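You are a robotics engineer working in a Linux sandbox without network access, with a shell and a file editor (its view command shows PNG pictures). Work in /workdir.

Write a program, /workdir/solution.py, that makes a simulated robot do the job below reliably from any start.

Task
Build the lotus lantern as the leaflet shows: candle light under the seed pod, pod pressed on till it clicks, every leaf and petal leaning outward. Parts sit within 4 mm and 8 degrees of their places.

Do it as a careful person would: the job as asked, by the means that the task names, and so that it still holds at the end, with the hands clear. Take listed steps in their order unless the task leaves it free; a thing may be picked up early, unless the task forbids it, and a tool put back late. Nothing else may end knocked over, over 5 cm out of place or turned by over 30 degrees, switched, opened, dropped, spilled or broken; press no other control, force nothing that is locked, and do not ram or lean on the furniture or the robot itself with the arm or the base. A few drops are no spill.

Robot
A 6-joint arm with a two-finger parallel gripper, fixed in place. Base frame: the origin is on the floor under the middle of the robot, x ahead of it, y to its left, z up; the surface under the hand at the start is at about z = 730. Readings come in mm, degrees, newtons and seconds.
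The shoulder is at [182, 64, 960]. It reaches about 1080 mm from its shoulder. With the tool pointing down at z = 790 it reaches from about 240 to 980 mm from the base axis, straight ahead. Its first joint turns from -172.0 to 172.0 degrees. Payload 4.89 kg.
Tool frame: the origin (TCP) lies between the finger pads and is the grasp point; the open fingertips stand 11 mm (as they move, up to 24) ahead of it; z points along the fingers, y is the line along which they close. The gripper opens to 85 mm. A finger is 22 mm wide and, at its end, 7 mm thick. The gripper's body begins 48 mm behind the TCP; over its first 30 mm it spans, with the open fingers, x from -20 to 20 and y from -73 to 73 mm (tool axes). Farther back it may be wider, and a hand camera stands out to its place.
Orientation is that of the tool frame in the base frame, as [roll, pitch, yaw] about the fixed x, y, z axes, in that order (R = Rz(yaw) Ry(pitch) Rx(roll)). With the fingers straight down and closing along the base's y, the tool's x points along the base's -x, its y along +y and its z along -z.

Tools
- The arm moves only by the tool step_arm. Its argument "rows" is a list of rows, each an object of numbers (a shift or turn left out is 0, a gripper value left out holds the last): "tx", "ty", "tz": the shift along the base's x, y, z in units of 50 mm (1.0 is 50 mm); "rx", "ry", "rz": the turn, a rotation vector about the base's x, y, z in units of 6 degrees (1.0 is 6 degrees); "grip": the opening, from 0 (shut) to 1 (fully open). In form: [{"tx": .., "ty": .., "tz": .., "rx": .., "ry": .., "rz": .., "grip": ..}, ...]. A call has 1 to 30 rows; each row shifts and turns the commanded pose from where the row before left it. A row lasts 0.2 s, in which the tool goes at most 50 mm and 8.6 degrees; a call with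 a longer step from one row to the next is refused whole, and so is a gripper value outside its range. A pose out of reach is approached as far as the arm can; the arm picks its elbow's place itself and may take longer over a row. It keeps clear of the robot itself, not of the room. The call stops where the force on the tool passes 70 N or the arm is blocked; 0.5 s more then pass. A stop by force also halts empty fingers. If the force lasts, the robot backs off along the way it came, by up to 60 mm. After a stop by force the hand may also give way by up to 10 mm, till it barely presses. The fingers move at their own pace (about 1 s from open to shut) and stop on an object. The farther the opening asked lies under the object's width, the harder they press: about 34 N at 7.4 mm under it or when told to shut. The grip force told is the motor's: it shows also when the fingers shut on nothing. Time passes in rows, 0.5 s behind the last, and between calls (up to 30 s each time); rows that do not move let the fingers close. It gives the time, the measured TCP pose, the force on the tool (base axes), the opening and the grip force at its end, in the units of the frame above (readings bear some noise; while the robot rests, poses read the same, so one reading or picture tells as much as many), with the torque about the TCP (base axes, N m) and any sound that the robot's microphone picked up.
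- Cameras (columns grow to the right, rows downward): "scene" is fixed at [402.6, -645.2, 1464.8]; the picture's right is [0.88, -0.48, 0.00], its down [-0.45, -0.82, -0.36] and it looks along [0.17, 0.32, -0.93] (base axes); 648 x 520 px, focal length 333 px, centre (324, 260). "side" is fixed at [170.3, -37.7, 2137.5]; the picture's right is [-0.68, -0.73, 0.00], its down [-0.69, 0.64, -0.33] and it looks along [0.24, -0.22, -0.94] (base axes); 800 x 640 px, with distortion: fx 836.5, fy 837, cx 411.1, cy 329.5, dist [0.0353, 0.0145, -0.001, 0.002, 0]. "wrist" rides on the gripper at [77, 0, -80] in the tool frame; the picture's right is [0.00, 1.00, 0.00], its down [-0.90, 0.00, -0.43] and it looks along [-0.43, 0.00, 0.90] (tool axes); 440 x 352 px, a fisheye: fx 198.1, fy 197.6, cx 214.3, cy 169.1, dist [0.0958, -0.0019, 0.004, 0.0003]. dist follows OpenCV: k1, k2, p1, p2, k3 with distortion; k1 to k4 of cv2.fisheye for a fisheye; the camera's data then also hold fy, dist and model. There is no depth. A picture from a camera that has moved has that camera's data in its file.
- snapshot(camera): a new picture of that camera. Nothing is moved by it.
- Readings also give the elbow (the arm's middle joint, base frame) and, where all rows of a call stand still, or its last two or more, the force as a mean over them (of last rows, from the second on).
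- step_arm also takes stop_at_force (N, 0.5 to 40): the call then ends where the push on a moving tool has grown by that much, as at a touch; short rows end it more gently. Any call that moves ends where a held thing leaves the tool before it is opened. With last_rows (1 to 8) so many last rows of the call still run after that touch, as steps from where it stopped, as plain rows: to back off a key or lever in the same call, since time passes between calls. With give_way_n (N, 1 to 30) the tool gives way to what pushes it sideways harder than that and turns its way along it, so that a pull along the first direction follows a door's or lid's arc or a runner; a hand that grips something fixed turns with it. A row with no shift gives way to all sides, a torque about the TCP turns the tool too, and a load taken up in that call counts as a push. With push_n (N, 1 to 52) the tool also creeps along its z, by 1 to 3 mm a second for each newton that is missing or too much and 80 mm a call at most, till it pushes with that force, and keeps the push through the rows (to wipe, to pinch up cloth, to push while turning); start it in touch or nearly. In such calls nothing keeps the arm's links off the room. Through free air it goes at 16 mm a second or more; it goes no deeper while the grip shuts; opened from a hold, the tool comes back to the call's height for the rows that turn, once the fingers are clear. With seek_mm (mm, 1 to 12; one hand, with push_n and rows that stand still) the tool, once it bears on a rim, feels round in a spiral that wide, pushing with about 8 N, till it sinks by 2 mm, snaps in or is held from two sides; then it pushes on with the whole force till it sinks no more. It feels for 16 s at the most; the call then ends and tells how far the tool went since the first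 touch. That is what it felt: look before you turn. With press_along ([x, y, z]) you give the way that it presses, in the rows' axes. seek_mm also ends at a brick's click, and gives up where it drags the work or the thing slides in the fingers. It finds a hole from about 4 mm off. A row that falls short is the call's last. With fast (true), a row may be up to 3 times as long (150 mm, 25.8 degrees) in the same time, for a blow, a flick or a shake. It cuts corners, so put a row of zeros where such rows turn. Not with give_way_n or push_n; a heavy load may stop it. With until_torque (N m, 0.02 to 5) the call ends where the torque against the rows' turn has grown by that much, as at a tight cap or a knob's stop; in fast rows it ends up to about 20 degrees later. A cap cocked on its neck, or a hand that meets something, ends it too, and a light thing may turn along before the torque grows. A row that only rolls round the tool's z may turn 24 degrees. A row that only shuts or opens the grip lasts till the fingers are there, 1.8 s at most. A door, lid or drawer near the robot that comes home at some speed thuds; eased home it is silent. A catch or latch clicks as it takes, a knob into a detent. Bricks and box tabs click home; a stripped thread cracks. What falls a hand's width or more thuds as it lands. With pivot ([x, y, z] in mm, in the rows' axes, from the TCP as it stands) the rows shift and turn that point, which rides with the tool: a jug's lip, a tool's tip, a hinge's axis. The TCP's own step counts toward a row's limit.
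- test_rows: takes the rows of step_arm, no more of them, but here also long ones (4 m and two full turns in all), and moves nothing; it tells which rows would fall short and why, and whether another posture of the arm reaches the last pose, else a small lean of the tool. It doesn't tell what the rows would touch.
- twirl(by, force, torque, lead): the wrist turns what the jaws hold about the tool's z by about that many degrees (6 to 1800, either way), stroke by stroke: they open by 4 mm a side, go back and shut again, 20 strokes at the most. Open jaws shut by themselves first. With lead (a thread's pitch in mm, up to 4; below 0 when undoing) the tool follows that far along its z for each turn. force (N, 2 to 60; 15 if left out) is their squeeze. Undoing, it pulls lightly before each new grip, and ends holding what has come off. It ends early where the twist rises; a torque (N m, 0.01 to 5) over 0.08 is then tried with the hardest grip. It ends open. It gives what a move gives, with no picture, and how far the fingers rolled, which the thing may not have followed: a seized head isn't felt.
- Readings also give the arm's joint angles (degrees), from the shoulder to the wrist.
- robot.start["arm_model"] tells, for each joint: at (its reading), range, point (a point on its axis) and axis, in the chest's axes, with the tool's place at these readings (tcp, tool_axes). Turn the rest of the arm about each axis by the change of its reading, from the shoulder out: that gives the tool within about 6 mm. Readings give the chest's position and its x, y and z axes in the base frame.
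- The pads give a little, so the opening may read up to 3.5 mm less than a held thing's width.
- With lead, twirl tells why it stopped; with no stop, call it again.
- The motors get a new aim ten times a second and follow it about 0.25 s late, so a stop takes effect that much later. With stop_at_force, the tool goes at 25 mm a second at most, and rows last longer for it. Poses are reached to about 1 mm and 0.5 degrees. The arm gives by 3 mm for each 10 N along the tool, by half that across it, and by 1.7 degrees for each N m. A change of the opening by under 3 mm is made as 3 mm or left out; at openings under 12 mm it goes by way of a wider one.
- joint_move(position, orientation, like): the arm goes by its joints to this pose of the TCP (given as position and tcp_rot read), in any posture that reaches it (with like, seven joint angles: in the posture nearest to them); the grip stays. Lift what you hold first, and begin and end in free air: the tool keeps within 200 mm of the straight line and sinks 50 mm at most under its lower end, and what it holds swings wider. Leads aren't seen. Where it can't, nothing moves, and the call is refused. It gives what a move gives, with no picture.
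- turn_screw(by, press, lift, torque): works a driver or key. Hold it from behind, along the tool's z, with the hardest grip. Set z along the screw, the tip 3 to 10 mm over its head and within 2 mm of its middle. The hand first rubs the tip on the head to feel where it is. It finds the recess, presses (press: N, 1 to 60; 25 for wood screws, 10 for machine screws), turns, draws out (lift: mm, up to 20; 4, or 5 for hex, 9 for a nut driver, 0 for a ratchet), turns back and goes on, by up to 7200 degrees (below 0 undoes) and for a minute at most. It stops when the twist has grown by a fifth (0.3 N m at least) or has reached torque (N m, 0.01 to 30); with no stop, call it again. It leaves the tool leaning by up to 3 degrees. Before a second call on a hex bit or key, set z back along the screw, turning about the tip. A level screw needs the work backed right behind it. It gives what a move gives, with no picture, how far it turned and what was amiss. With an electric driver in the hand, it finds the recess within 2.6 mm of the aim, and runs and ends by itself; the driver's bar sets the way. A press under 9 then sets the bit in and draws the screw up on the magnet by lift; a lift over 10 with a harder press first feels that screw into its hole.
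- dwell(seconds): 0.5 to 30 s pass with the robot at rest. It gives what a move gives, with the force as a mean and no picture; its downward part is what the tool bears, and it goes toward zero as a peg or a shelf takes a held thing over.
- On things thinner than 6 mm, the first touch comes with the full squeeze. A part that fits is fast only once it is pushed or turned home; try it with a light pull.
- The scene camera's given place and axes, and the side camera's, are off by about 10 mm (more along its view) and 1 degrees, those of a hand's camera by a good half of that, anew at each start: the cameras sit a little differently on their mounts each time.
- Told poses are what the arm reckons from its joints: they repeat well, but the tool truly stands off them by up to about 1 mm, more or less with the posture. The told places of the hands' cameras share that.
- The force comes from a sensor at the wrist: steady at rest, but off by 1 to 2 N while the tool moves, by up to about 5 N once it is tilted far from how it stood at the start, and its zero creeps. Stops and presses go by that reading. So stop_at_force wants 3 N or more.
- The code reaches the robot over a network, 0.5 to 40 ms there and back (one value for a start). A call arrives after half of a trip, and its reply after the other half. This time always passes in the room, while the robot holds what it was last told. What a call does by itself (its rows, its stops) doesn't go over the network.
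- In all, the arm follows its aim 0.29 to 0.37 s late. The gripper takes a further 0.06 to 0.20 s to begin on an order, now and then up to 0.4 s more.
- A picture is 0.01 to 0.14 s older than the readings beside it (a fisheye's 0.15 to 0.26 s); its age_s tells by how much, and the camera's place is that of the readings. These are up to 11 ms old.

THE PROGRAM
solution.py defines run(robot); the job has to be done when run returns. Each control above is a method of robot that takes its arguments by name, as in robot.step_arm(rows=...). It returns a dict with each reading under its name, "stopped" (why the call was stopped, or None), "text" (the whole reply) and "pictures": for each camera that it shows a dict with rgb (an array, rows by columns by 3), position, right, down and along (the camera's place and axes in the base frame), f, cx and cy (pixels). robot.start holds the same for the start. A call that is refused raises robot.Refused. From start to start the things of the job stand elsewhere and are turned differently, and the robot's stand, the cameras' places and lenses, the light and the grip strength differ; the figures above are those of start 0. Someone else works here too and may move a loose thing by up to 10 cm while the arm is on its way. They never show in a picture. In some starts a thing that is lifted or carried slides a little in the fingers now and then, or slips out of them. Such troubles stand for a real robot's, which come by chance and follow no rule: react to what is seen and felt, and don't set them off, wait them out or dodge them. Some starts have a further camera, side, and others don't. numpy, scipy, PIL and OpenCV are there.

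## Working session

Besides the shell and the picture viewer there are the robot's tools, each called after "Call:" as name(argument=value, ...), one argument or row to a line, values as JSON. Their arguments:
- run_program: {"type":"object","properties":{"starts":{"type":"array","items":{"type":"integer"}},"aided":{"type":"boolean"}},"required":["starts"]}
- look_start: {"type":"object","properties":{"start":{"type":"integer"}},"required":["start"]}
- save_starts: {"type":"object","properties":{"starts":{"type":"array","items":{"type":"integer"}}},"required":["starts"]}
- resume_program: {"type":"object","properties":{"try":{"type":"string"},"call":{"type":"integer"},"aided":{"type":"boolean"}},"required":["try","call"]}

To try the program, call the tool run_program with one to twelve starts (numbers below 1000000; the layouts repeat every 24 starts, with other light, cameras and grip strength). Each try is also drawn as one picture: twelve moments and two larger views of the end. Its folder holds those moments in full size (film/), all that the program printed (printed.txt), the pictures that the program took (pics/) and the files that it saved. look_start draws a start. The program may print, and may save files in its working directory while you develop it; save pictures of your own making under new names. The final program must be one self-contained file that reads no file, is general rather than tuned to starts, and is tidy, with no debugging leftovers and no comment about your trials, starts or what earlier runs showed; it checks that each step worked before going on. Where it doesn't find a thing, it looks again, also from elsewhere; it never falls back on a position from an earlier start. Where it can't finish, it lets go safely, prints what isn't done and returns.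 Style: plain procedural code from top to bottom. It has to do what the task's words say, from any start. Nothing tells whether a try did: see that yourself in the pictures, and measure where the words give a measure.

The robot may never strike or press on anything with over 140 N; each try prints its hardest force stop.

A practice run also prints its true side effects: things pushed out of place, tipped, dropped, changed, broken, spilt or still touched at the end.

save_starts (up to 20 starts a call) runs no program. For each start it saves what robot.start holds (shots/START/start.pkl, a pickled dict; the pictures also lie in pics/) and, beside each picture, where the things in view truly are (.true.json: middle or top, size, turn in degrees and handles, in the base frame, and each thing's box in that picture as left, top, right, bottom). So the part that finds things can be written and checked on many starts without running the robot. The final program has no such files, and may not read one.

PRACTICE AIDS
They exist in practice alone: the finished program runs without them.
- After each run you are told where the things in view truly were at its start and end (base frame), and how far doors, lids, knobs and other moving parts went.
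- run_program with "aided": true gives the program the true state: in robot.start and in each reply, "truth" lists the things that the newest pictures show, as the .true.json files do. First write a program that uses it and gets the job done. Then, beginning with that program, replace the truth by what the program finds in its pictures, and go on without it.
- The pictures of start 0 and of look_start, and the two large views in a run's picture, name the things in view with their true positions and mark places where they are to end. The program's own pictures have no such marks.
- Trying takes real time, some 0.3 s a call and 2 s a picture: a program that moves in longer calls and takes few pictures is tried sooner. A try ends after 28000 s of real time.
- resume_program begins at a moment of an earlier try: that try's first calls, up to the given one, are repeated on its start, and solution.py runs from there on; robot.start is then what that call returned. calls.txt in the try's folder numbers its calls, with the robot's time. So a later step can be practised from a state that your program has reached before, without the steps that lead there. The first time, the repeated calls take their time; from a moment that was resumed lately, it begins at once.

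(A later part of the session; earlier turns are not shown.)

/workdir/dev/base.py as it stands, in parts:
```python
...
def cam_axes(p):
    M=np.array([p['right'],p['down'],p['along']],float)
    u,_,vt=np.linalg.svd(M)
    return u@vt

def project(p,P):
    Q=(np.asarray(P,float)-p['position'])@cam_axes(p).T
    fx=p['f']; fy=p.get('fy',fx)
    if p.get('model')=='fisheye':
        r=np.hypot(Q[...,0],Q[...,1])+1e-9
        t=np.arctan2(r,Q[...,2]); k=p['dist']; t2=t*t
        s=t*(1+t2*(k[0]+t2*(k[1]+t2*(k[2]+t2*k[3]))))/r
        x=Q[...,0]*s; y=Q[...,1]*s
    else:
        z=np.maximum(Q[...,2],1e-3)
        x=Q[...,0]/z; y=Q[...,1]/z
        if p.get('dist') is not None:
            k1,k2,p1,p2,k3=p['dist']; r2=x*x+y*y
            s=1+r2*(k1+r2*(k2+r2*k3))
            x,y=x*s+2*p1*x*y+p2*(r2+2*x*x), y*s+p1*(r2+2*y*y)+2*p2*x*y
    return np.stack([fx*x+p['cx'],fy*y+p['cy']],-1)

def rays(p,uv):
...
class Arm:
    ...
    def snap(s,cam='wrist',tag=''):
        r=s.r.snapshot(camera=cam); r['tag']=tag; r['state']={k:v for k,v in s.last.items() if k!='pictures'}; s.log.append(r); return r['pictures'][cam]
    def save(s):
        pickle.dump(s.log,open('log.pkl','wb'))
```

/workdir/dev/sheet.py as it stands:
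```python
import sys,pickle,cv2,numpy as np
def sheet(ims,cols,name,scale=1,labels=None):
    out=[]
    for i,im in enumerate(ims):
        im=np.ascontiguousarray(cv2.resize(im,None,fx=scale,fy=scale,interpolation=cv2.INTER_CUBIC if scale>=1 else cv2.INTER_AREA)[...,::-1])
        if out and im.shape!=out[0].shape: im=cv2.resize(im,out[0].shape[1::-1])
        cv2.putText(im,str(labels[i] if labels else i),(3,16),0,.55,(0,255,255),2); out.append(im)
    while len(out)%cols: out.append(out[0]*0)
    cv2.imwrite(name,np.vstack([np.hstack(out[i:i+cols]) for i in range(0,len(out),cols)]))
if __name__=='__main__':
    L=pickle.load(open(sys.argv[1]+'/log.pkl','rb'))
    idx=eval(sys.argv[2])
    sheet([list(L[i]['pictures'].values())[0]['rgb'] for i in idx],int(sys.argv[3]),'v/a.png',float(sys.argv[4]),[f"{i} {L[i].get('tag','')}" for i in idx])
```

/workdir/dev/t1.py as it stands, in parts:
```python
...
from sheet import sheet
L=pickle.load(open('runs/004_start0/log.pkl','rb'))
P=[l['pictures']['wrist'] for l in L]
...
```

View /workdir/v/a.png

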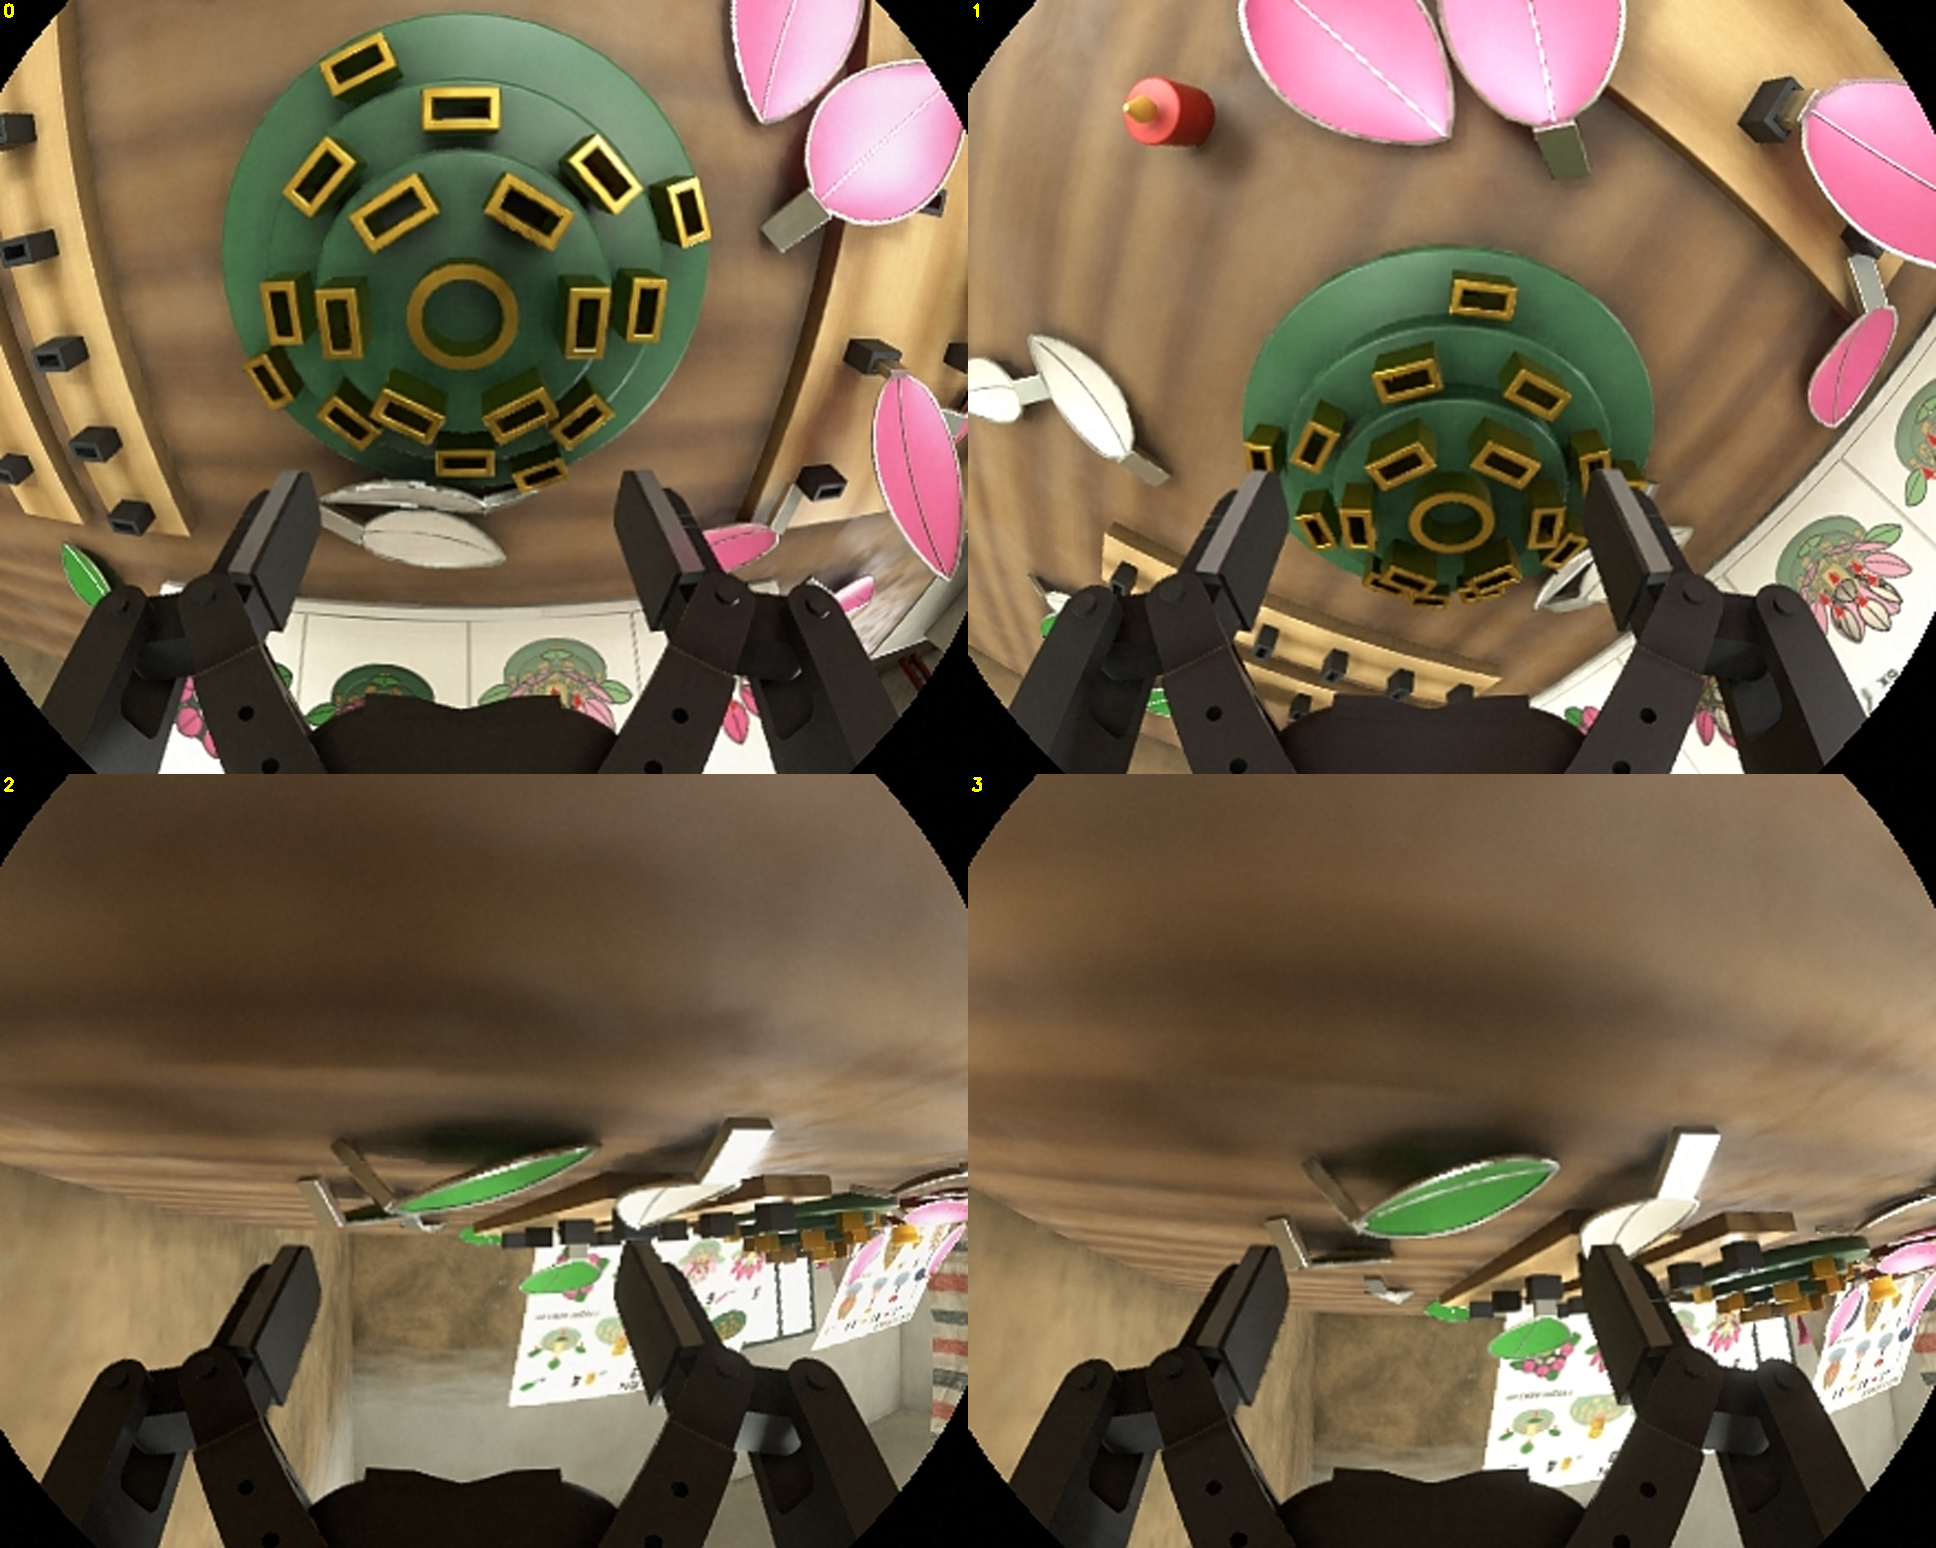

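```bash
cd /workdir; cat > dev/fitlib.py <<'EOF'
from base import *
from scipy.optimize import least_squares
from scipy.ndimage import map_coordinates
from sheet import sheet
def corrected(p,h):
    q=dict(p); A=cam_axes(p)
    q['position']=p['position']+A.T@h[:3]
    A2=Rot.from_rotvec(h[3:6],degrees=True).as_matrix()@A
    q['right'],q['down'],q['along']=A2
    if len(h)>6:
        q['f']=p['f']*(1+h[6]/100); q['fy']=p['fy']*(1+h[6]/100); q['cx']=p['cx']+h[7]; q['cy']=p['cy']+h[8]
    return q
def sample(im,uv):
    return cv2.remap(im,uv[...,0].astype(np.float32),uv[...,1].astype(np.float32),cv2.INTER_CUBIC,borderMode=cv2.BORDER_REPLICATE)
def edge_search(p,feat,X,T,N,rng,mask=None,minv=0):
    """feat falls along N"""
    u=project(p,X); t=project(p,X+T*.1)-u; n=np.c_[-t[:,1],t[:,0]]; n/=np.linalg.norm(n,axis=1,keepdims=True)+1e-12
    n*=np.sign(((project(p,X+N*.1)-u)*n).sum(1))[:,None]
    s=np.arange(-rng,rng+.01,.125)
    g=sample(feat,u[:,None]+n[:,None]*(s[None,:,None]-.5))-sample(feat,u[:,None]+n[:,None]*(s[None,:,None]+.5))
    k=g.argmax(1); v=g.max(1); ok=(k>0)&(k<len(s)-1)&(v>minv)
    q=u+n*s[k][:,None]
    ok&=(q[:,0]>2)&(q[:,1]>2)&(q[:,0]<437)&(q[:,1]<349)
    if mask is not None: ok&=mask[np.clip(q[:,1],0,351).astype(int),np.clip(q[:,0],0,439).astype(int)]
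    return q,n,ok
def overlay(p,Xs,scale=3,crop=None,col=(0,255,255)):
    im=cv2.resize(p['rgb'],None,fx=scale,fy=scale,interpolation=cv2.INTER_CUBIC)
    u=(project(p,Xs)+.5)*scale-.5
    for a in u:
        if abs(a).max()<1e4: cv2.circle(im,(int(round(a[0])),int(round(a[1]))),1,col,-1)
    if crop:
        c=u.mean(0); im=cv2.getRectSubPix(im,crop,(float(int(c[0])),float(int(c[1]))))
    return im
EOF
cat > dev/t2.py <<'EOF'
import sys; sys.path.insert(0,'dev')
from fitlib import *
L=pickle.load(open('runs/004_start0/log.pkl','rb'))
P=[l['pictures']['wrist'] for l in L]
med=np.percentile(np.array([p['rgb'].max(2) for p in P[:60]]),85,axis=0)
mask=cv2.erode((med>115).astype(np.uint8),np.ones((7,7)))>0
np.save('dev/mask85.npy',mask)
if len(sys.argv)>1:
    A0=np.array([[0,1,0],[-.9025,0,-.4307],[-.4307,0,.9025]])
    for l,p in zip(L,P):
        s=l['state']; R=Rot.from_euler('xyz',s['tcp_rot'],degrees=True).as_matrix()
        p['position']=s['position']+R@[77,0,-79.7]; p['right'],p['down'],p['along']=A0@R.T
def model(m):
    x,y,yaw,r1,r2,r3,z1,z2,z3,z4,ph1,ph3,ao,bo,ai,bi,ro,ri=m
    X=[];T=[];N=[]
    for n,r,z,ph in ((4,r1,z1,ph1),(8,r2,z2,0),(6,r3,z3,ph3)):
        for k in range(n):
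            a=np.radians(yaw+ph+360*k/n); e=np.array([np.cos(a),np.sin(a),0]); f=np.array([-e[1],e[0],0]); c=np.array([x,y,z])+r*e
            for A,B,sg in ((ao,bo,1),(ai,bi,-1)):
                for s in (-1,1):
                    for t in (-.6,0,.6): X.append(c+s*B*e+t*A*f);T.append(f);N.append(sg*s*e)
                    for t in (-.3,.3): X.append(c+s*A*f+t*B*e);T.append(e);N.append(sg*s*f)
    for a in np.linspace(0,2*np.pi,24,endpoint=False):
        e=np.array([np.cos(a),np.sin(a),0]); f=np.array([-e[1],e[0],0])
        for r,sg in ((ro,1),(ri,-1)): X.append([x,y,z4]+r*e);T.append(f);N.append(sg*e)
    return np.array(X),np.array(T),np.array(N)
def tri(obs):
    A=0;b=0
    for p,uv in obs:
        d=rays(p,np.array(uv)/2.2); M=np.eye(3)-np.outer(d,d); A=A+M;b=b+M@p['position']
    return np.linalg.solve(A,b)
for a,b in (((463,316),(482,522)),((687,211),(515,299)),((604,174),(440,380)),((527,211),(433,465)),((587,322),(537,463))): print(tri([(P[2],a),(P[8],b)]))
V=list(range(11))
F={i:(P[i]['rgb'].astype(np.float32)@np.array([1,0,-.5],np.float32)) for i in V}
from scipy.optimize import minimize
m=np.array([624,-335,0,70,52,32,756,766,776,776,22.5,30,10,5.5,7.5,3,14,10.]);h=np.zeros(9)
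# coarse: socket hole centroids
C={}
for i in V:
    im=P[i]['rgb'].astype(float); g=((im[...,0]>1.0*im[...,1])&(im[...,2]<.45*im[...,0])&(im[...,0]>70)).astype(np.uint8)
    n,lab,st,ce=cv2.connectedComponentsWithStats(1-g,connectivity=4)
    C[i]=np.array([ce[k] for k in range(1,n) if 25<st[k,4]<1500 and im[lab==k].mean()<60])
def cen(m):
    X=model(m)[0]; return np.vstack([X[:360].reshape(18,20,3).mean(1),X[360:].mean(0)])
def r0(v):
    mm=m.copy(); mm[:12]=v[:12]; X=cen(mm); out=[]
    for i in V:
        u=project(corrected(P[i],v[12:]),X); d=C[i][:,None]-u[None]; k=np.linalg.norm(d,axis=2).argmin(1); out.append(d[np.arange(len(k)),k].ravel())
    return np.r_[np.concatenate(out),v[12:]*.05]
m[:2]=tri([(P[2],(463,316)),(P[8],(482,522))])[:2]
v=np.r_[m[:12],h[:6]]
for fs in (8,3,1): o=least_squares(r0,v,loss='cauchy',f_scale=fs); v=o.x; print(np.round(v,2),np.median(abs(o.fun)))
m[:12]=v[:12];h[:6]=v[12:]
for rng,nh in ((2.5,6),(1.5,6),(1.5,6),(1.5,9)):
    X,T,N=model(m); O={i:edge_search(corrected(P[i],h),F[i],X,T,N,rng,mask,15) for i in V}
    def res(v):
        X=model(v[:18])[0]
        return np.concatenate([((project(corrected(P[i],v[18:]),X)-O[i][0])*O[i][1]).sum(1)[O[i][2]] for i in V]+[v[18:]*.05])
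    o=least_squares(res,np.r_[m,h[:nh]],loss='cauchy',f_scale=.4); m=o.x[:18];h[:nh]=o.x[18:]
    print(np.round(m,2).tolist(),np.round(h,2),np.median(abs(o.fun)),len(o.fun))
    X=model(m)[0]
    if nh==6:
      for i in V:
        f=lambda d:((project(corrected(P[i],h),X+d)-O[i][0])*O[i][1]).sum(1)[O[i][2]]
        print(np.round(least_squares(f,np.zeros(3),loss='cauchy',f_scale=.4).x,2),end='')
      print()
sheet([overlay(corrected(P[i],h),model(m)[0],4,(950,950)) for i in (2,5)],2,'v/a.png')
EOF
python3 dev/t2.py tcp | tail -3;  python3 dev/t2.py
```

```text
[629.89, -330.04, 0.09, 78.23, 56.15, 34.07, 754.36, 766.46, 778.57, 774.89, 22.5, 29.99, 10.25, 5.71, 7.32, 2.84, 15.6, 11.4] [ 1.93 -6.63  2.14  0.22  0.04 -0.27  0.    0.    0.  ] 0.2431944466042159 4260
[-0.02 -0.02 -0.18][-0.02 -0.1  -0.03][-0.05  0.04 -0.01][ 0.04  0.06 -0.01][-0.06 -0.15  0.18][0.08 0.16 0.11][-0.15  0.03  0.02][ 0.06 -0.01  0.01][ 0.13 -0.09 -0.19][-0.06  0.05  0.26][ 0.17  0.05 -0.15]
[629.9, -330.04, 0.08, 78.23, 56.15, 34.06, 754.69, 766.78, 778.87, 775.19, 22.49, 29.99, 10.25, 5.71, 7.32, 2.84, 15.59, 11.39] [ 1.91 -6.54  2.17  0.08  0.06 -0.28 -0.19 -0.1  -0.56] 0.24114311473617062 4267
[ 632.05841909 -331.93510468  781.91813766]
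[ 603.14148019 -261.7470201   760.10202946]
[ 594.00846056 -293.62227329  771.96690725]
[ 604.14448765 -316.00819198  783.86515702]
[ 632.52387351 -298.69025228  784.73439905]
[ 6.3093e+02 -3.2979e+02 -7.0000e-02  7.7880e+01  5.6040e+01  3.3990e+01
  7.5557e+02  7.6736e+02  7.7945e+02  7.7547e+02  2.2500e+01  3.0010e+01
  1.8000e+00 -5.7200e+00  1.4900e+00  1.1000e-01 -3.0000e-02 -4.1000e-01] 0.17534206396451424
[ 6.3093e+02 -3.2978e+02 -7.0000e-02  7.7900e+01  5.6020e+01  3.3980e+01
  7.5545e+02  7.6724e+02  7.7932e+02  7.7534e+02  2.2520e+01  3.0010e+01
  1.8200e+00 -5.8400e+00  1.6500e+00  1.3000e-01 -2.0000e-02 -4.0000e-01] 0.16660884034517665
[ 6.3092e+02 -3.2977e+02 -6.0000e-02  7.7910e+01  5.6000e+01  3.3970e+01
  7.5577e+02  7.6756e+02  7.7961e+02  7.7565e+02  2.2550e+01  3.0020e+01
  1.8700e+00 -5.7700e+00  1.4300e+00  1.6000e-01 -1.0000e-02 -3.9000e-01] 0.1643333923052097
[630.89, -329.74, -0.04, 78.06, 56.04, 33.99, 754.08, 766.14, 778.26, 774.56, 22.5, 30.0, 10.22, 5.7, 7.3, 2.84, 15.48, 11.3] [ 2.15 -6.63  2.65  0.22  0.1  -0.37  0.    0.    0.  ] 0.21211090923098905 4119
[-0.11 -0.07 -0.09][-0.09 -0.08  0.04][ 0.01 -0.08  0.09][ 0.1  -0.05 -0.03][-0.1   0.04  0.06][ 0.06 -0.01 -0.13][-0.09  0.08  0.04][ 0.09  0.12 -0.03][0.14 0.01 0.12][-0.14 -0.03  0.15][ 0.06  0.12 -0.06]
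[630.89, -329.74, -0.03, 78.07, 56.04, 34.0, 752.88, 764.96, 777.07, 773.41, 22.49, 30.0, 10.22, 5.7, 7.3, 2.83, 15.57, 11.36] [ 2.12 -7.19  3.7   0.23  0.09 -0.37  0.    0.    0.  ] 0.23380243250329094 4259
[-0.12 -0.07 -0.09][-0.09 -0.07  0.03][ 0.01 -0.08  0.08][ 0.1  -0.05  0.02][-0.1   0.05  0.08][ 0.06 -0.01 -0.16][-0.09  0.08  0.03][ 0.1   0.12 -0.04][ 0.16 -0.    0.09][-0.14 -0.03  0.14][ 0.06  0.15 -0.07]
[630.89, -329.74, -0.04, 78.08, 56.05, 34.0, 752.85, 764.92, 777.04, 773.38, 22.49, 29.99, 10.23, 5.7, 7.3, 2.84, 15.57, 11.37] [ 2.14 -7.19  3.72  0.23  0.1  -0.37  0.    0.    0.  ] 0.2426333001445956 4260
[-0.12 -0.07 -0.1 ][-0.09 -0.08  0.03][ 0.01 -0.08  0.1 ][ 0.1  -0.05  0.01][-0.09  0.04  0.07][ 0.06 -0.01 -0.16][-0.08  0.09  0.04][ 0.1   0.13 -0.03][0.15 0.   0.09][-0.12 -0.01  0.11][ 0.07  0.13 -0.04]
[630.89, -329.74, -0.06, 78.07, 56.03, 33.99, 752.66, 764.72, 776.81, 773.17, 22.49, 30.01, 10.23, 5.7, 7.3, 2.84, 15.56, 11.36] [ 2.06 -7.35  4.16  0.11  0.22 -0.38 -0.14 -0.55 -0.51] 0.23106138450436284 4264
```

View /workdir/v/a.png

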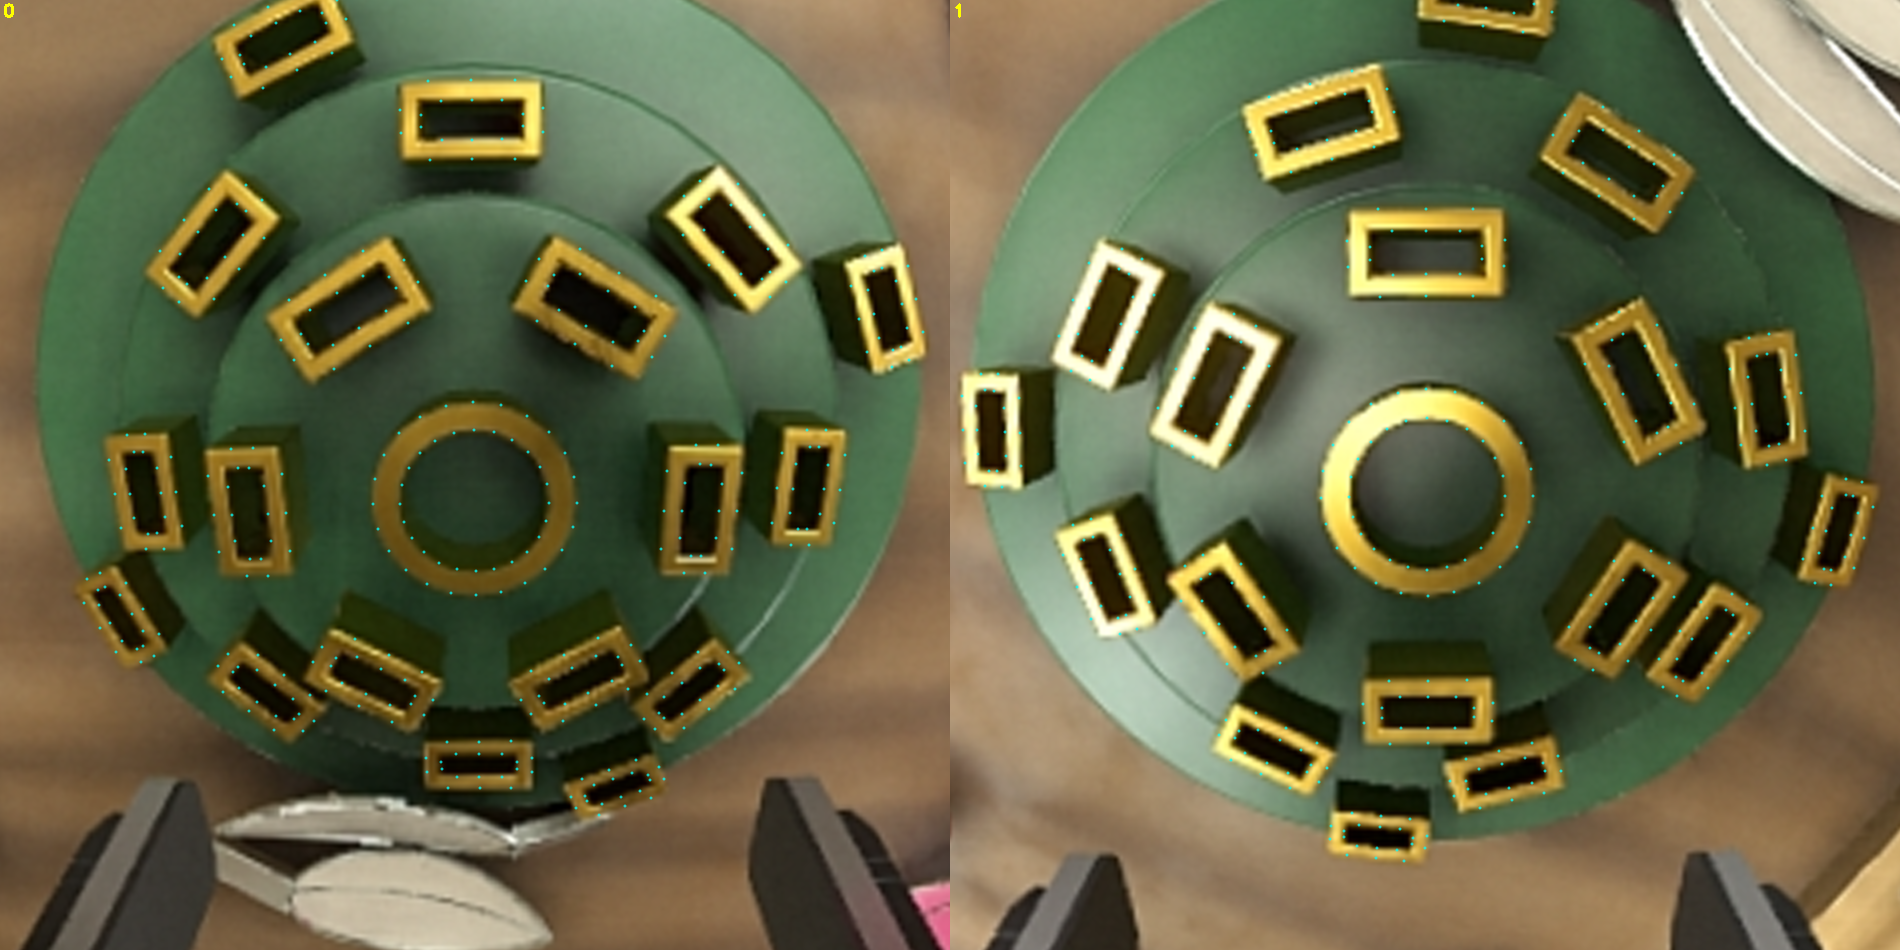

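```bash
cd /workdir; cat >> dev/fitlib.py <<'EOF'
A0=np.array([[0,1,0],[-.9025,0,-.4307],[-.4307,0,.9025]])
def load(run):
    L=pickle.load(open(f'runs/{run}/log.pkl','rb')); P=[]
    for l in L:
        p=list(l['pictures'].values())[0]; s=l['state']; R=Rot.from_euler('xyz',s['tcp_rot'],degrees=True).as_matrix()
        if 'wrist' in l['pictures']:
            p['position']=s['position']+R@[77,0,-79.7]; p['right'],p['down'],p['along']=A0@R.T
        p['R']=R;p['tcp']=np.array(s['position']);p['w']=s['gripper_width'];p['tag']=l['tag'];p['truth']=l.get('truth'); P.append(p)
    return P
def tri(obs):
    A=0;b=0
    for p,uv in obs:
        d=rays(p,np.array(uv)); M=np.eye(3)-np.outer(d,d); A=A+M;b=b+M@p['position']
    return np.linalg.solve(A,b)
def crop(p,X,w,h):
    c=np.round(project(p,np.array(X,float))); return cv2.getRectSubPix(p['rgb'],(w,h),(c[0]+.5,c[1]+.5))
EOF
cat > dev/t3.py <<'EOF'
import sys; sys.path.insert(0,'dev')
from fitlib import *
P=load('004_start0')
sheet([crop(P[i],[399,-427,742],160,130) for i in (11,14,16,33)]+[crop(P[i],[451,-695,742],160,130) for i in (17,19,21,43)]+[crop(P[i],[401,-41,742],160,130) for i in (24,27,29)]+[crop(P[52],[610,-65,790],160,130)],4,'v/a.png',3)
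EOF
python3 dev/t3.py
```

```text
(no output)
```

View /workdir/v/a.png

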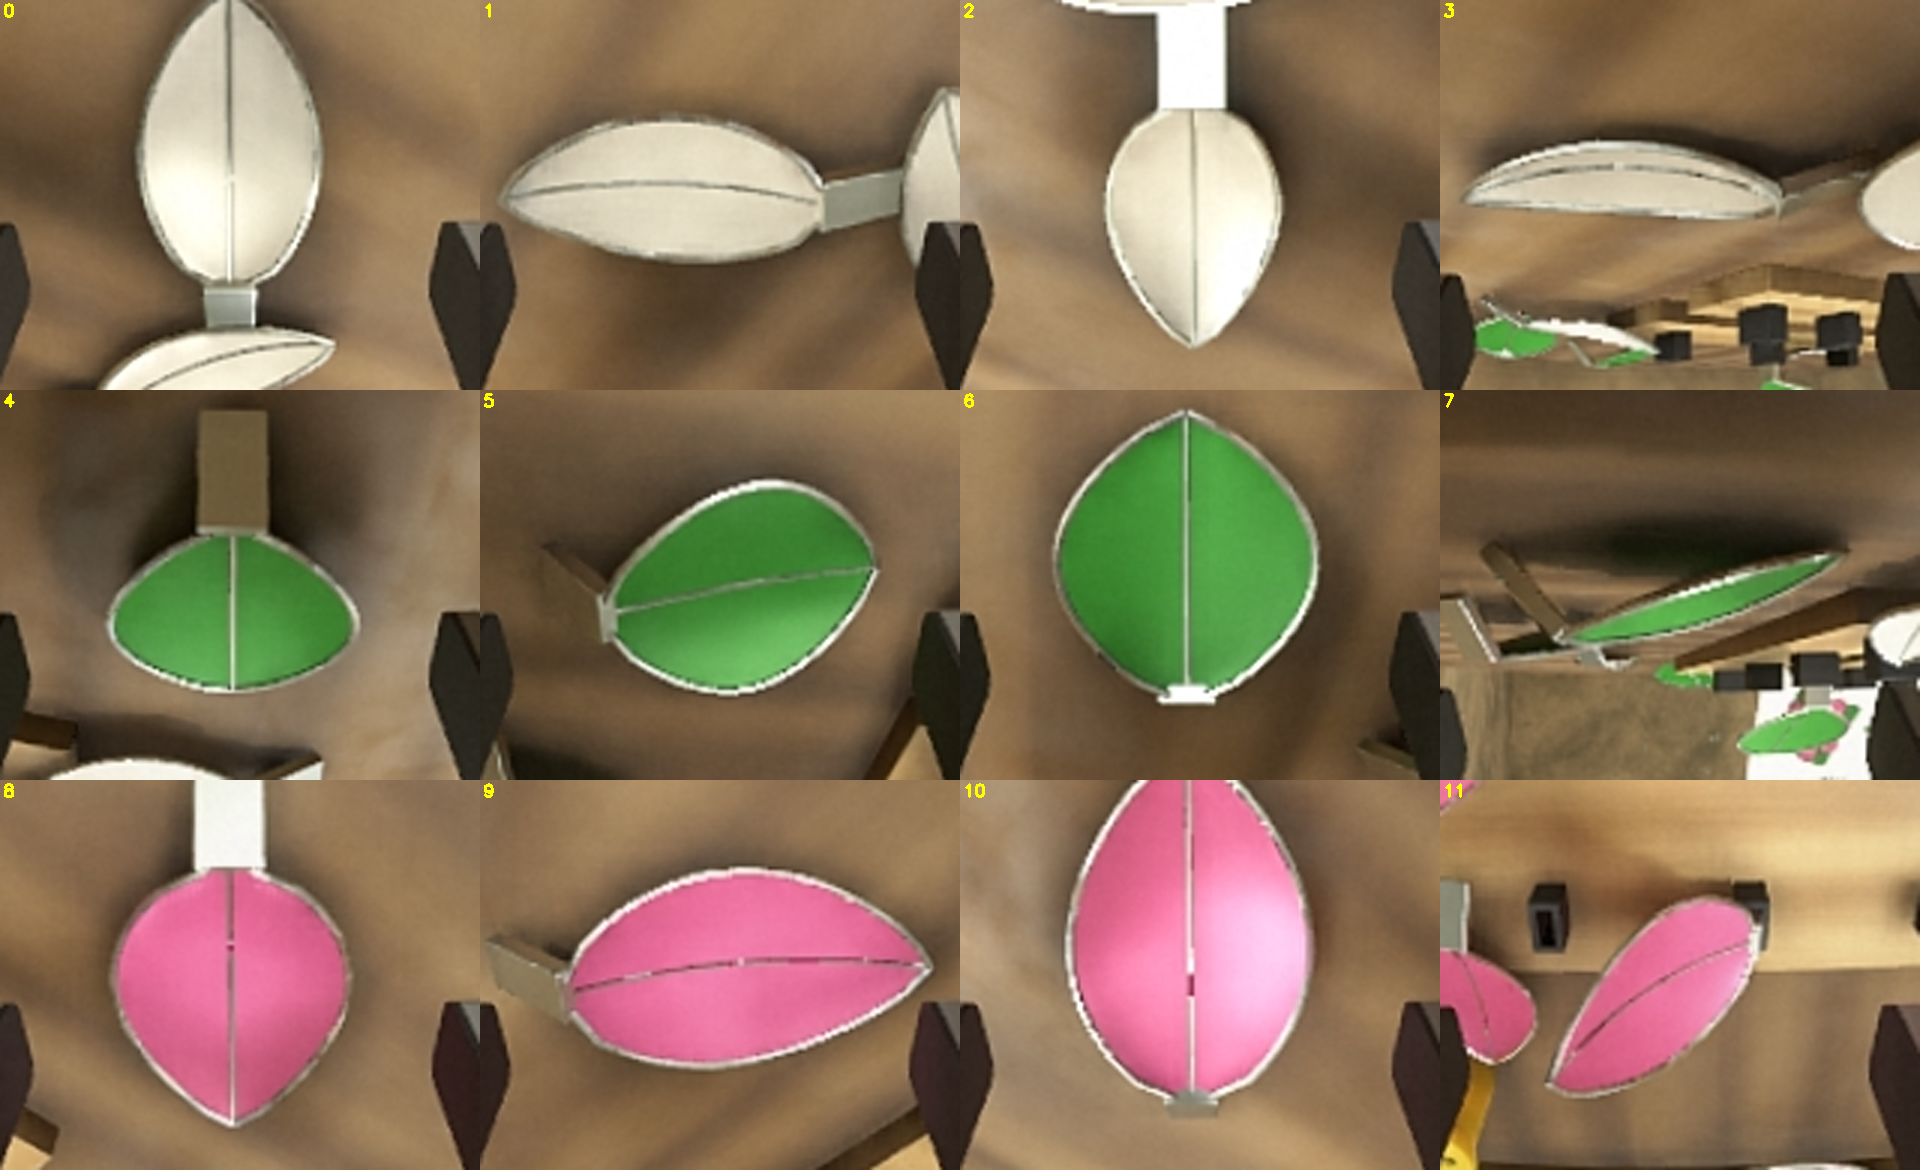

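```bash
cd /workdir; cat > dev/t4.py <<'EOF'
import sys; sys.path.insert(0,'dev')
from fitlib import *
from scipy.interpolate import CubicSpline
P=load('004_start0'); mask=np.load('dev/mask85.npy')
h=np.array([1.93,-6.63-.4*.43,2.14+.4*.9,.22,.04,-.27])
P=[corrected(p,h) for p in P]
def cp(i,X,col,row,uv):
    c=np.round(project(load.raw[i],np.array(X,float)))
    return P[i],(np.array(uv)-[480*col,390*row]+.5)/3-.5+c+.5-[79.5,64.5]
load.raw=load('004_start0')
W=[399,-427,742];G=[451,-695,742];K=[401,-41,742]
pts={'white':(tri([cp(14,W,1,0,(503,201)),cp(16,W,2,0,(1193,345)),cp(33,W,3,0,(1466,199))]),tri([cp(14,W,1,0,(820,204)),cp(16,W,2,0,(1192,110)),cp(11,W,0,0,(230,285))])),
 'green':(tri([cp(19,G,1,1,(876,569)),cp(21,G,2,1,(1186,412)),cp(17,G,0,1,(233,690))]),tri([cp(19,G,1,1,(610,614)),cp(21,G,2,1,(1186,692)),cp(17,G,0,1,(233,532))])),
 'pink':(tri([cp(27,K,1,2,(930,967)),cp(24,K,0,2,(232,1124))]),tri([cp(27,K,1,2,(568,993)),cp(24,K,0,2,(230,868)),cp(29,K,2,2,(1191,1100))]))}
S=np.array([0,.04,.12,.25,.42,.6,.78,.92,1])
def model(m,n=40):
    jx,jz,lam,Lc=m[:4]; w=CubicSpline(S,np.r_[m[4:12],0.3]); a=m[12:15]; b=m[15:19]; r,tw,tt=m[19:22]
    c=np.array([np.sin(np.radians(lam)),0,np.cos(np.radians(lam))]); nr=np.array([c[2],0,-c[0]]); y=np.array([0,1.,0]); J=np.array([jx,0,jz])
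    def rim(s,sg): return J+np.outer(s*Lc,c)+np.outer(4*s*(1-s)*np.polyval(a,2*s-1),nr)+np.outer(sg*w(s),y)
    def mid(s): return J+np.outer(s*Lc,c)+np.outer(b[3]+4*s*(1-s)*np.polyval(b[:3],2*s-1),nr)
    s=np.linspace(.15,.985,n)**1.6
    Xr=np.vstack([rim(s,1),rim(s,-1)]);Tr=np.vstack([rim(s+.001,1),rim(s+.001,-1)])-Xr; Nr=Xr-(J+.45*Lc*c)
    s=np.linspace(.08,.92,20); Xm=mid(s);Tm=mid(s+.001)-Xm
    return Xr,Tr/np.linalg.norm(Tr,axis=1,keepdims=True),Nr/30,Xm,Tm/np.linalg.norm(Tm,axis=1,keepdims=True)
def tabpts(m,cam):
    jz=m[1];tw,tt=m[20:22];X=[];T=[];N=[]
    fx=np.sign(cam[0])
    for sg in (1,-1):
        x=-fx*tt if cam[1]*sg>tw else fx*tt
        for z in np.linspace(2,jz-4,6): X.append([x,sg*tw,z]);T.append([0,0,1]);N.append([0,sg,0])
    x=-fx*tt if cam[2]<0 else fx*tt
    for y in np.linspace(-4,4,5): X.append([x,y,0]);T.append([0,1,0]);N.append([0,0,-1])
    return np.array(X,float),np.array(T,float),np.array(N,float)
def prof(p,X,T,N,rng):
    u=project(p,X); t=project(p,X+T*.1)-u; n=np.c_[-t[:,1],t[:,0]]; n/=np.linalg.norm(n,axis=1,keepdims=True)+1e-12
    if N is not None: n*=np.sign(((project(p,X+N*.1)-u)*n).sum(1))[:,None]
    s=np.arange(-rng,rng+.01,.125); im=p['rgb'].astype(np.float32)
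    at=lambda o: sample(im,u[:,None]+n[:,None]*(s[None,:,None]+np.reshape(o,(-1,1,1))))
    return u,n,s,at
def pick(u,n,s,g,minv):
    k=g.argmax(1); q=u+n*s[k][:,None]; ok=(k>0)&(k<len(s)-1)&(g.max(1)>minv)&mask[np.clip(q[:,1],0,351).astype(int),np.clip(q[:,0],0,439).astype(int)]
    return q,n,ok
def pose(v): return Rot.from_euler('ZYX',v[3:],degrees=True).as_matrix(),v[:3]
ims=[];out={}
for kind,V,yaw,tilt,W2,Lt,ws in (('white',[11,12,13,14,15,16,33,36],-146,72,19.5,26,[.25,.45,.7,.92,1,.88,.58,.25]),('green',[17,18,19,20,21,22,23,42],101,43,27.5,26,[.2,.33,.55,.8,1,.95,.65,.28]),('pink',[24,25,26,27,28,29,30],44,58,26.5,26,[.22,.45,.7,.92,1,.88,.58,.25])):
    R,_=pose(np.r_[0,0,0,yaw,tilt,0]); tip,J=pts[kind]; d=R.T@(tip-J); print(kind,tip,J,d)
    m=np.r_[0,Lt,np.degrees(np.arctan2(d[0],d[2])),np.linalg.norm(d),np.array(ws)*W2,0,0,2,0,0,5,0,.8,6.5,2]
    v=np.r_[J-R@[0,0,Lt],yaw,tilt,0]; m0=m.copy()
    for rng in (5,4,3,3,2,1.5,1.5):
        R,t=pose(v); Xr,Tr,Nr,Xm,Tm=model(m); O={}
        for i in V:
            p=P[i]; X=Xr@R.T+t; k=200/np.linalg.norm(X-p['position'],axis=1)
            u,n,s,at=prof(p,X,Tr@R.T,Nr@R.T,rng); r=m[19]*k
            ge=lambda o:np.linalg.norm(at(o+.5)-at(o-.5),axis=2)
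            if kind=='white':
                f=lambda o:at(o)@np.array([-.3,0,1],np.float32); oi=None
                oo=pick(u+n*r[:,None],n,s,f(r-.5)-f(r+.5),8)
            else:
                wv=np.array([1,-1.4,.4] if kind=='pink' else [-.8,1,-.2],np.float32)
                f=lambda o:(at(o)@wv)/(at(o).mean(2)+30)
                oi=pick(u-n*r[:,None],n,s,f(-r-.5)-f(-r+.5),.05)
                f=lambda o:at(o)@np.array([0,.5,.5],np.float32)
                oo=pick(u+n*r[:,None],n,s,f(r-.5)-f(r+.5),15)
            u,n,s,at=prof(p,Xm@R.T+t,Tm@R.T,None,rng)
            om=pick(u,n,s,np.linalg.norm(2*at(0)-at(1.5)-at(-1.5),axis=2)-np.linalg.norm(at(1.5)-at(-1.5),axis=2),20)
            cam=R.T@(p['position']-t); Xt,Tt,Nt=tabpts(m,cam)
            u,n,s,at=prof(p,Xt@R.T+t,Tt@R.T,Nt@R.T,rng*1.3)
            ot=pick(u,n,s,np.linalg.norm(at(.5)-at(-.5),axis=2),14)
            if kind=='white': ot[2][[0,1,2,6,7,8,12,13,14,15,16]]=False
            O[i]=(oi,oo,om,ot,cam,k)
        def res(z):
            m=z[6:];R,t=pose(z[:6]); Xr,_,_,Xm,_=model(m); e=[]
            for i in V:
                oi,oo,om,ot,cam,k=O[i]; p=P[i]; u=project(p,Xr@R.T+t)
                if oi: e.append((((u-oi[0])*oi[1]).sum(1)-m[19]*k)[oi[2]])
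                e.append((((u-oo[0])*oo[1]).sum(1)+m[19]*k)[oo[2]])
                e.append(((project(p,Xm@R.T+t)-om[0])*om[1]).sum(1)[om[2]])
                e.append(((project(p,tabpts(m,cam)[0]@R.T+t)-ot[0])*ot[1]).sum(1)[ot[2]])
            pr=[m[0]*1,(z[4]-tilt)*.3]+([(m[19]-.8)*5,(m[1]-26)*2,(m[21]-2)*2] if kind=='white' else [])
            return np.r_[np.concatenate(e),(m-m0)*.03,pr]
        o=least_squares(res,np.r_[v,m],loss='soft_l1',f_scale=.3,max_nfev=12); v=o.x[:6];m=o.x[6:]
    print(np.round(v,2).tolist(),np.round(m,2).tolist(),np.median(abs(o.fun)))
    R,t=pose(v); Xr,_,_,Xm,_=model(m); out[kind]=(v,m)
    print('bbox',Xr.min(0),Xr.max(0))
    for i in V[0],V[2],V[4],V[-1]: ims.append(overlay(P[i],np.vstack([Xr,Xm,tabpts(m,O[i][4])[0]])@R.T+t,3,(480,420),(0,0,255)))
sheet(ims,4,'v/a.png'); pickle.dump(out,open('dev/models0.pkl','wb'))
EOF
time python3 dev/t4.py
```

```text
white [ 358.98275339 -453.55096469  736.41091046] [ 419.72405172 -413.31536649  735.54485122] [21.69015722 -0.60928031 69.5580664 ]
[440.38, -399.91, 728.31, -149.11, 72.03, -2.94] [-0.13, 26.0, 18.3, 76.03, 9.06, 11.75, 15.84, 19.93, 21.69, 19.72, 13.89, 6.86, -1.75, 0.15, 5.11, -0.08, -0.25, 9.42, 1.94, -0.73, 6.65, 0.79] 0.30442634996627493
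bbox [  1.63555704 -21.69089961  29.26530265] [23.50439982 21.69089961 96.3498028 ]
green [ 443.09652199 -655.30008229  725.73087445] [ 454.37464789 -716.87777511  743.96646299] [58.21814359 -0.67866274 29.3552762 ]
[457.9, -734.88, 726.2, 100.77, 44.98, 0.08] [0.02, 26.98, 62.14, 64.73, 6.19, 10.47, 16.32, 23.11, 27.85, 27.14, 20.17, 10.01, -0.37, -0.42, -1.83, -1.75, -0.97, 2.29, 1.17, 0.92, 7.18, 1.45] 0.23776892917568254
bbox [  2.61802174 -28.31640012  28.7178702 ] [55.76422084 28.31640012 56.71481959]
pink [439.48148657  -3.52746623 730.04381391] [377.50389888 -62.69558444 740.65640262] [54.40589213 -0.49126773 67.04082476]
[361.79, -78.34, 728.24, 45.01, 57.44, 1.09] [0.08, 25.34, 39.86, 87.02, -4.82, 7.7, 17.39, 24.05, 27.41, 25.42, 18.26, 8.97, -0.34, 0.32, 4.01, 0.1, -1.71, 7.86, 2.03, 0.81, 6.67, 0.12] 0.24524025264394733
bbox [  3.2438682  -27.46034891  28.142848  ] [54.80679981 27.46034891 90.30148035]
real	0m10.251s
user	0m17.267s
sys	0m0.292s
```

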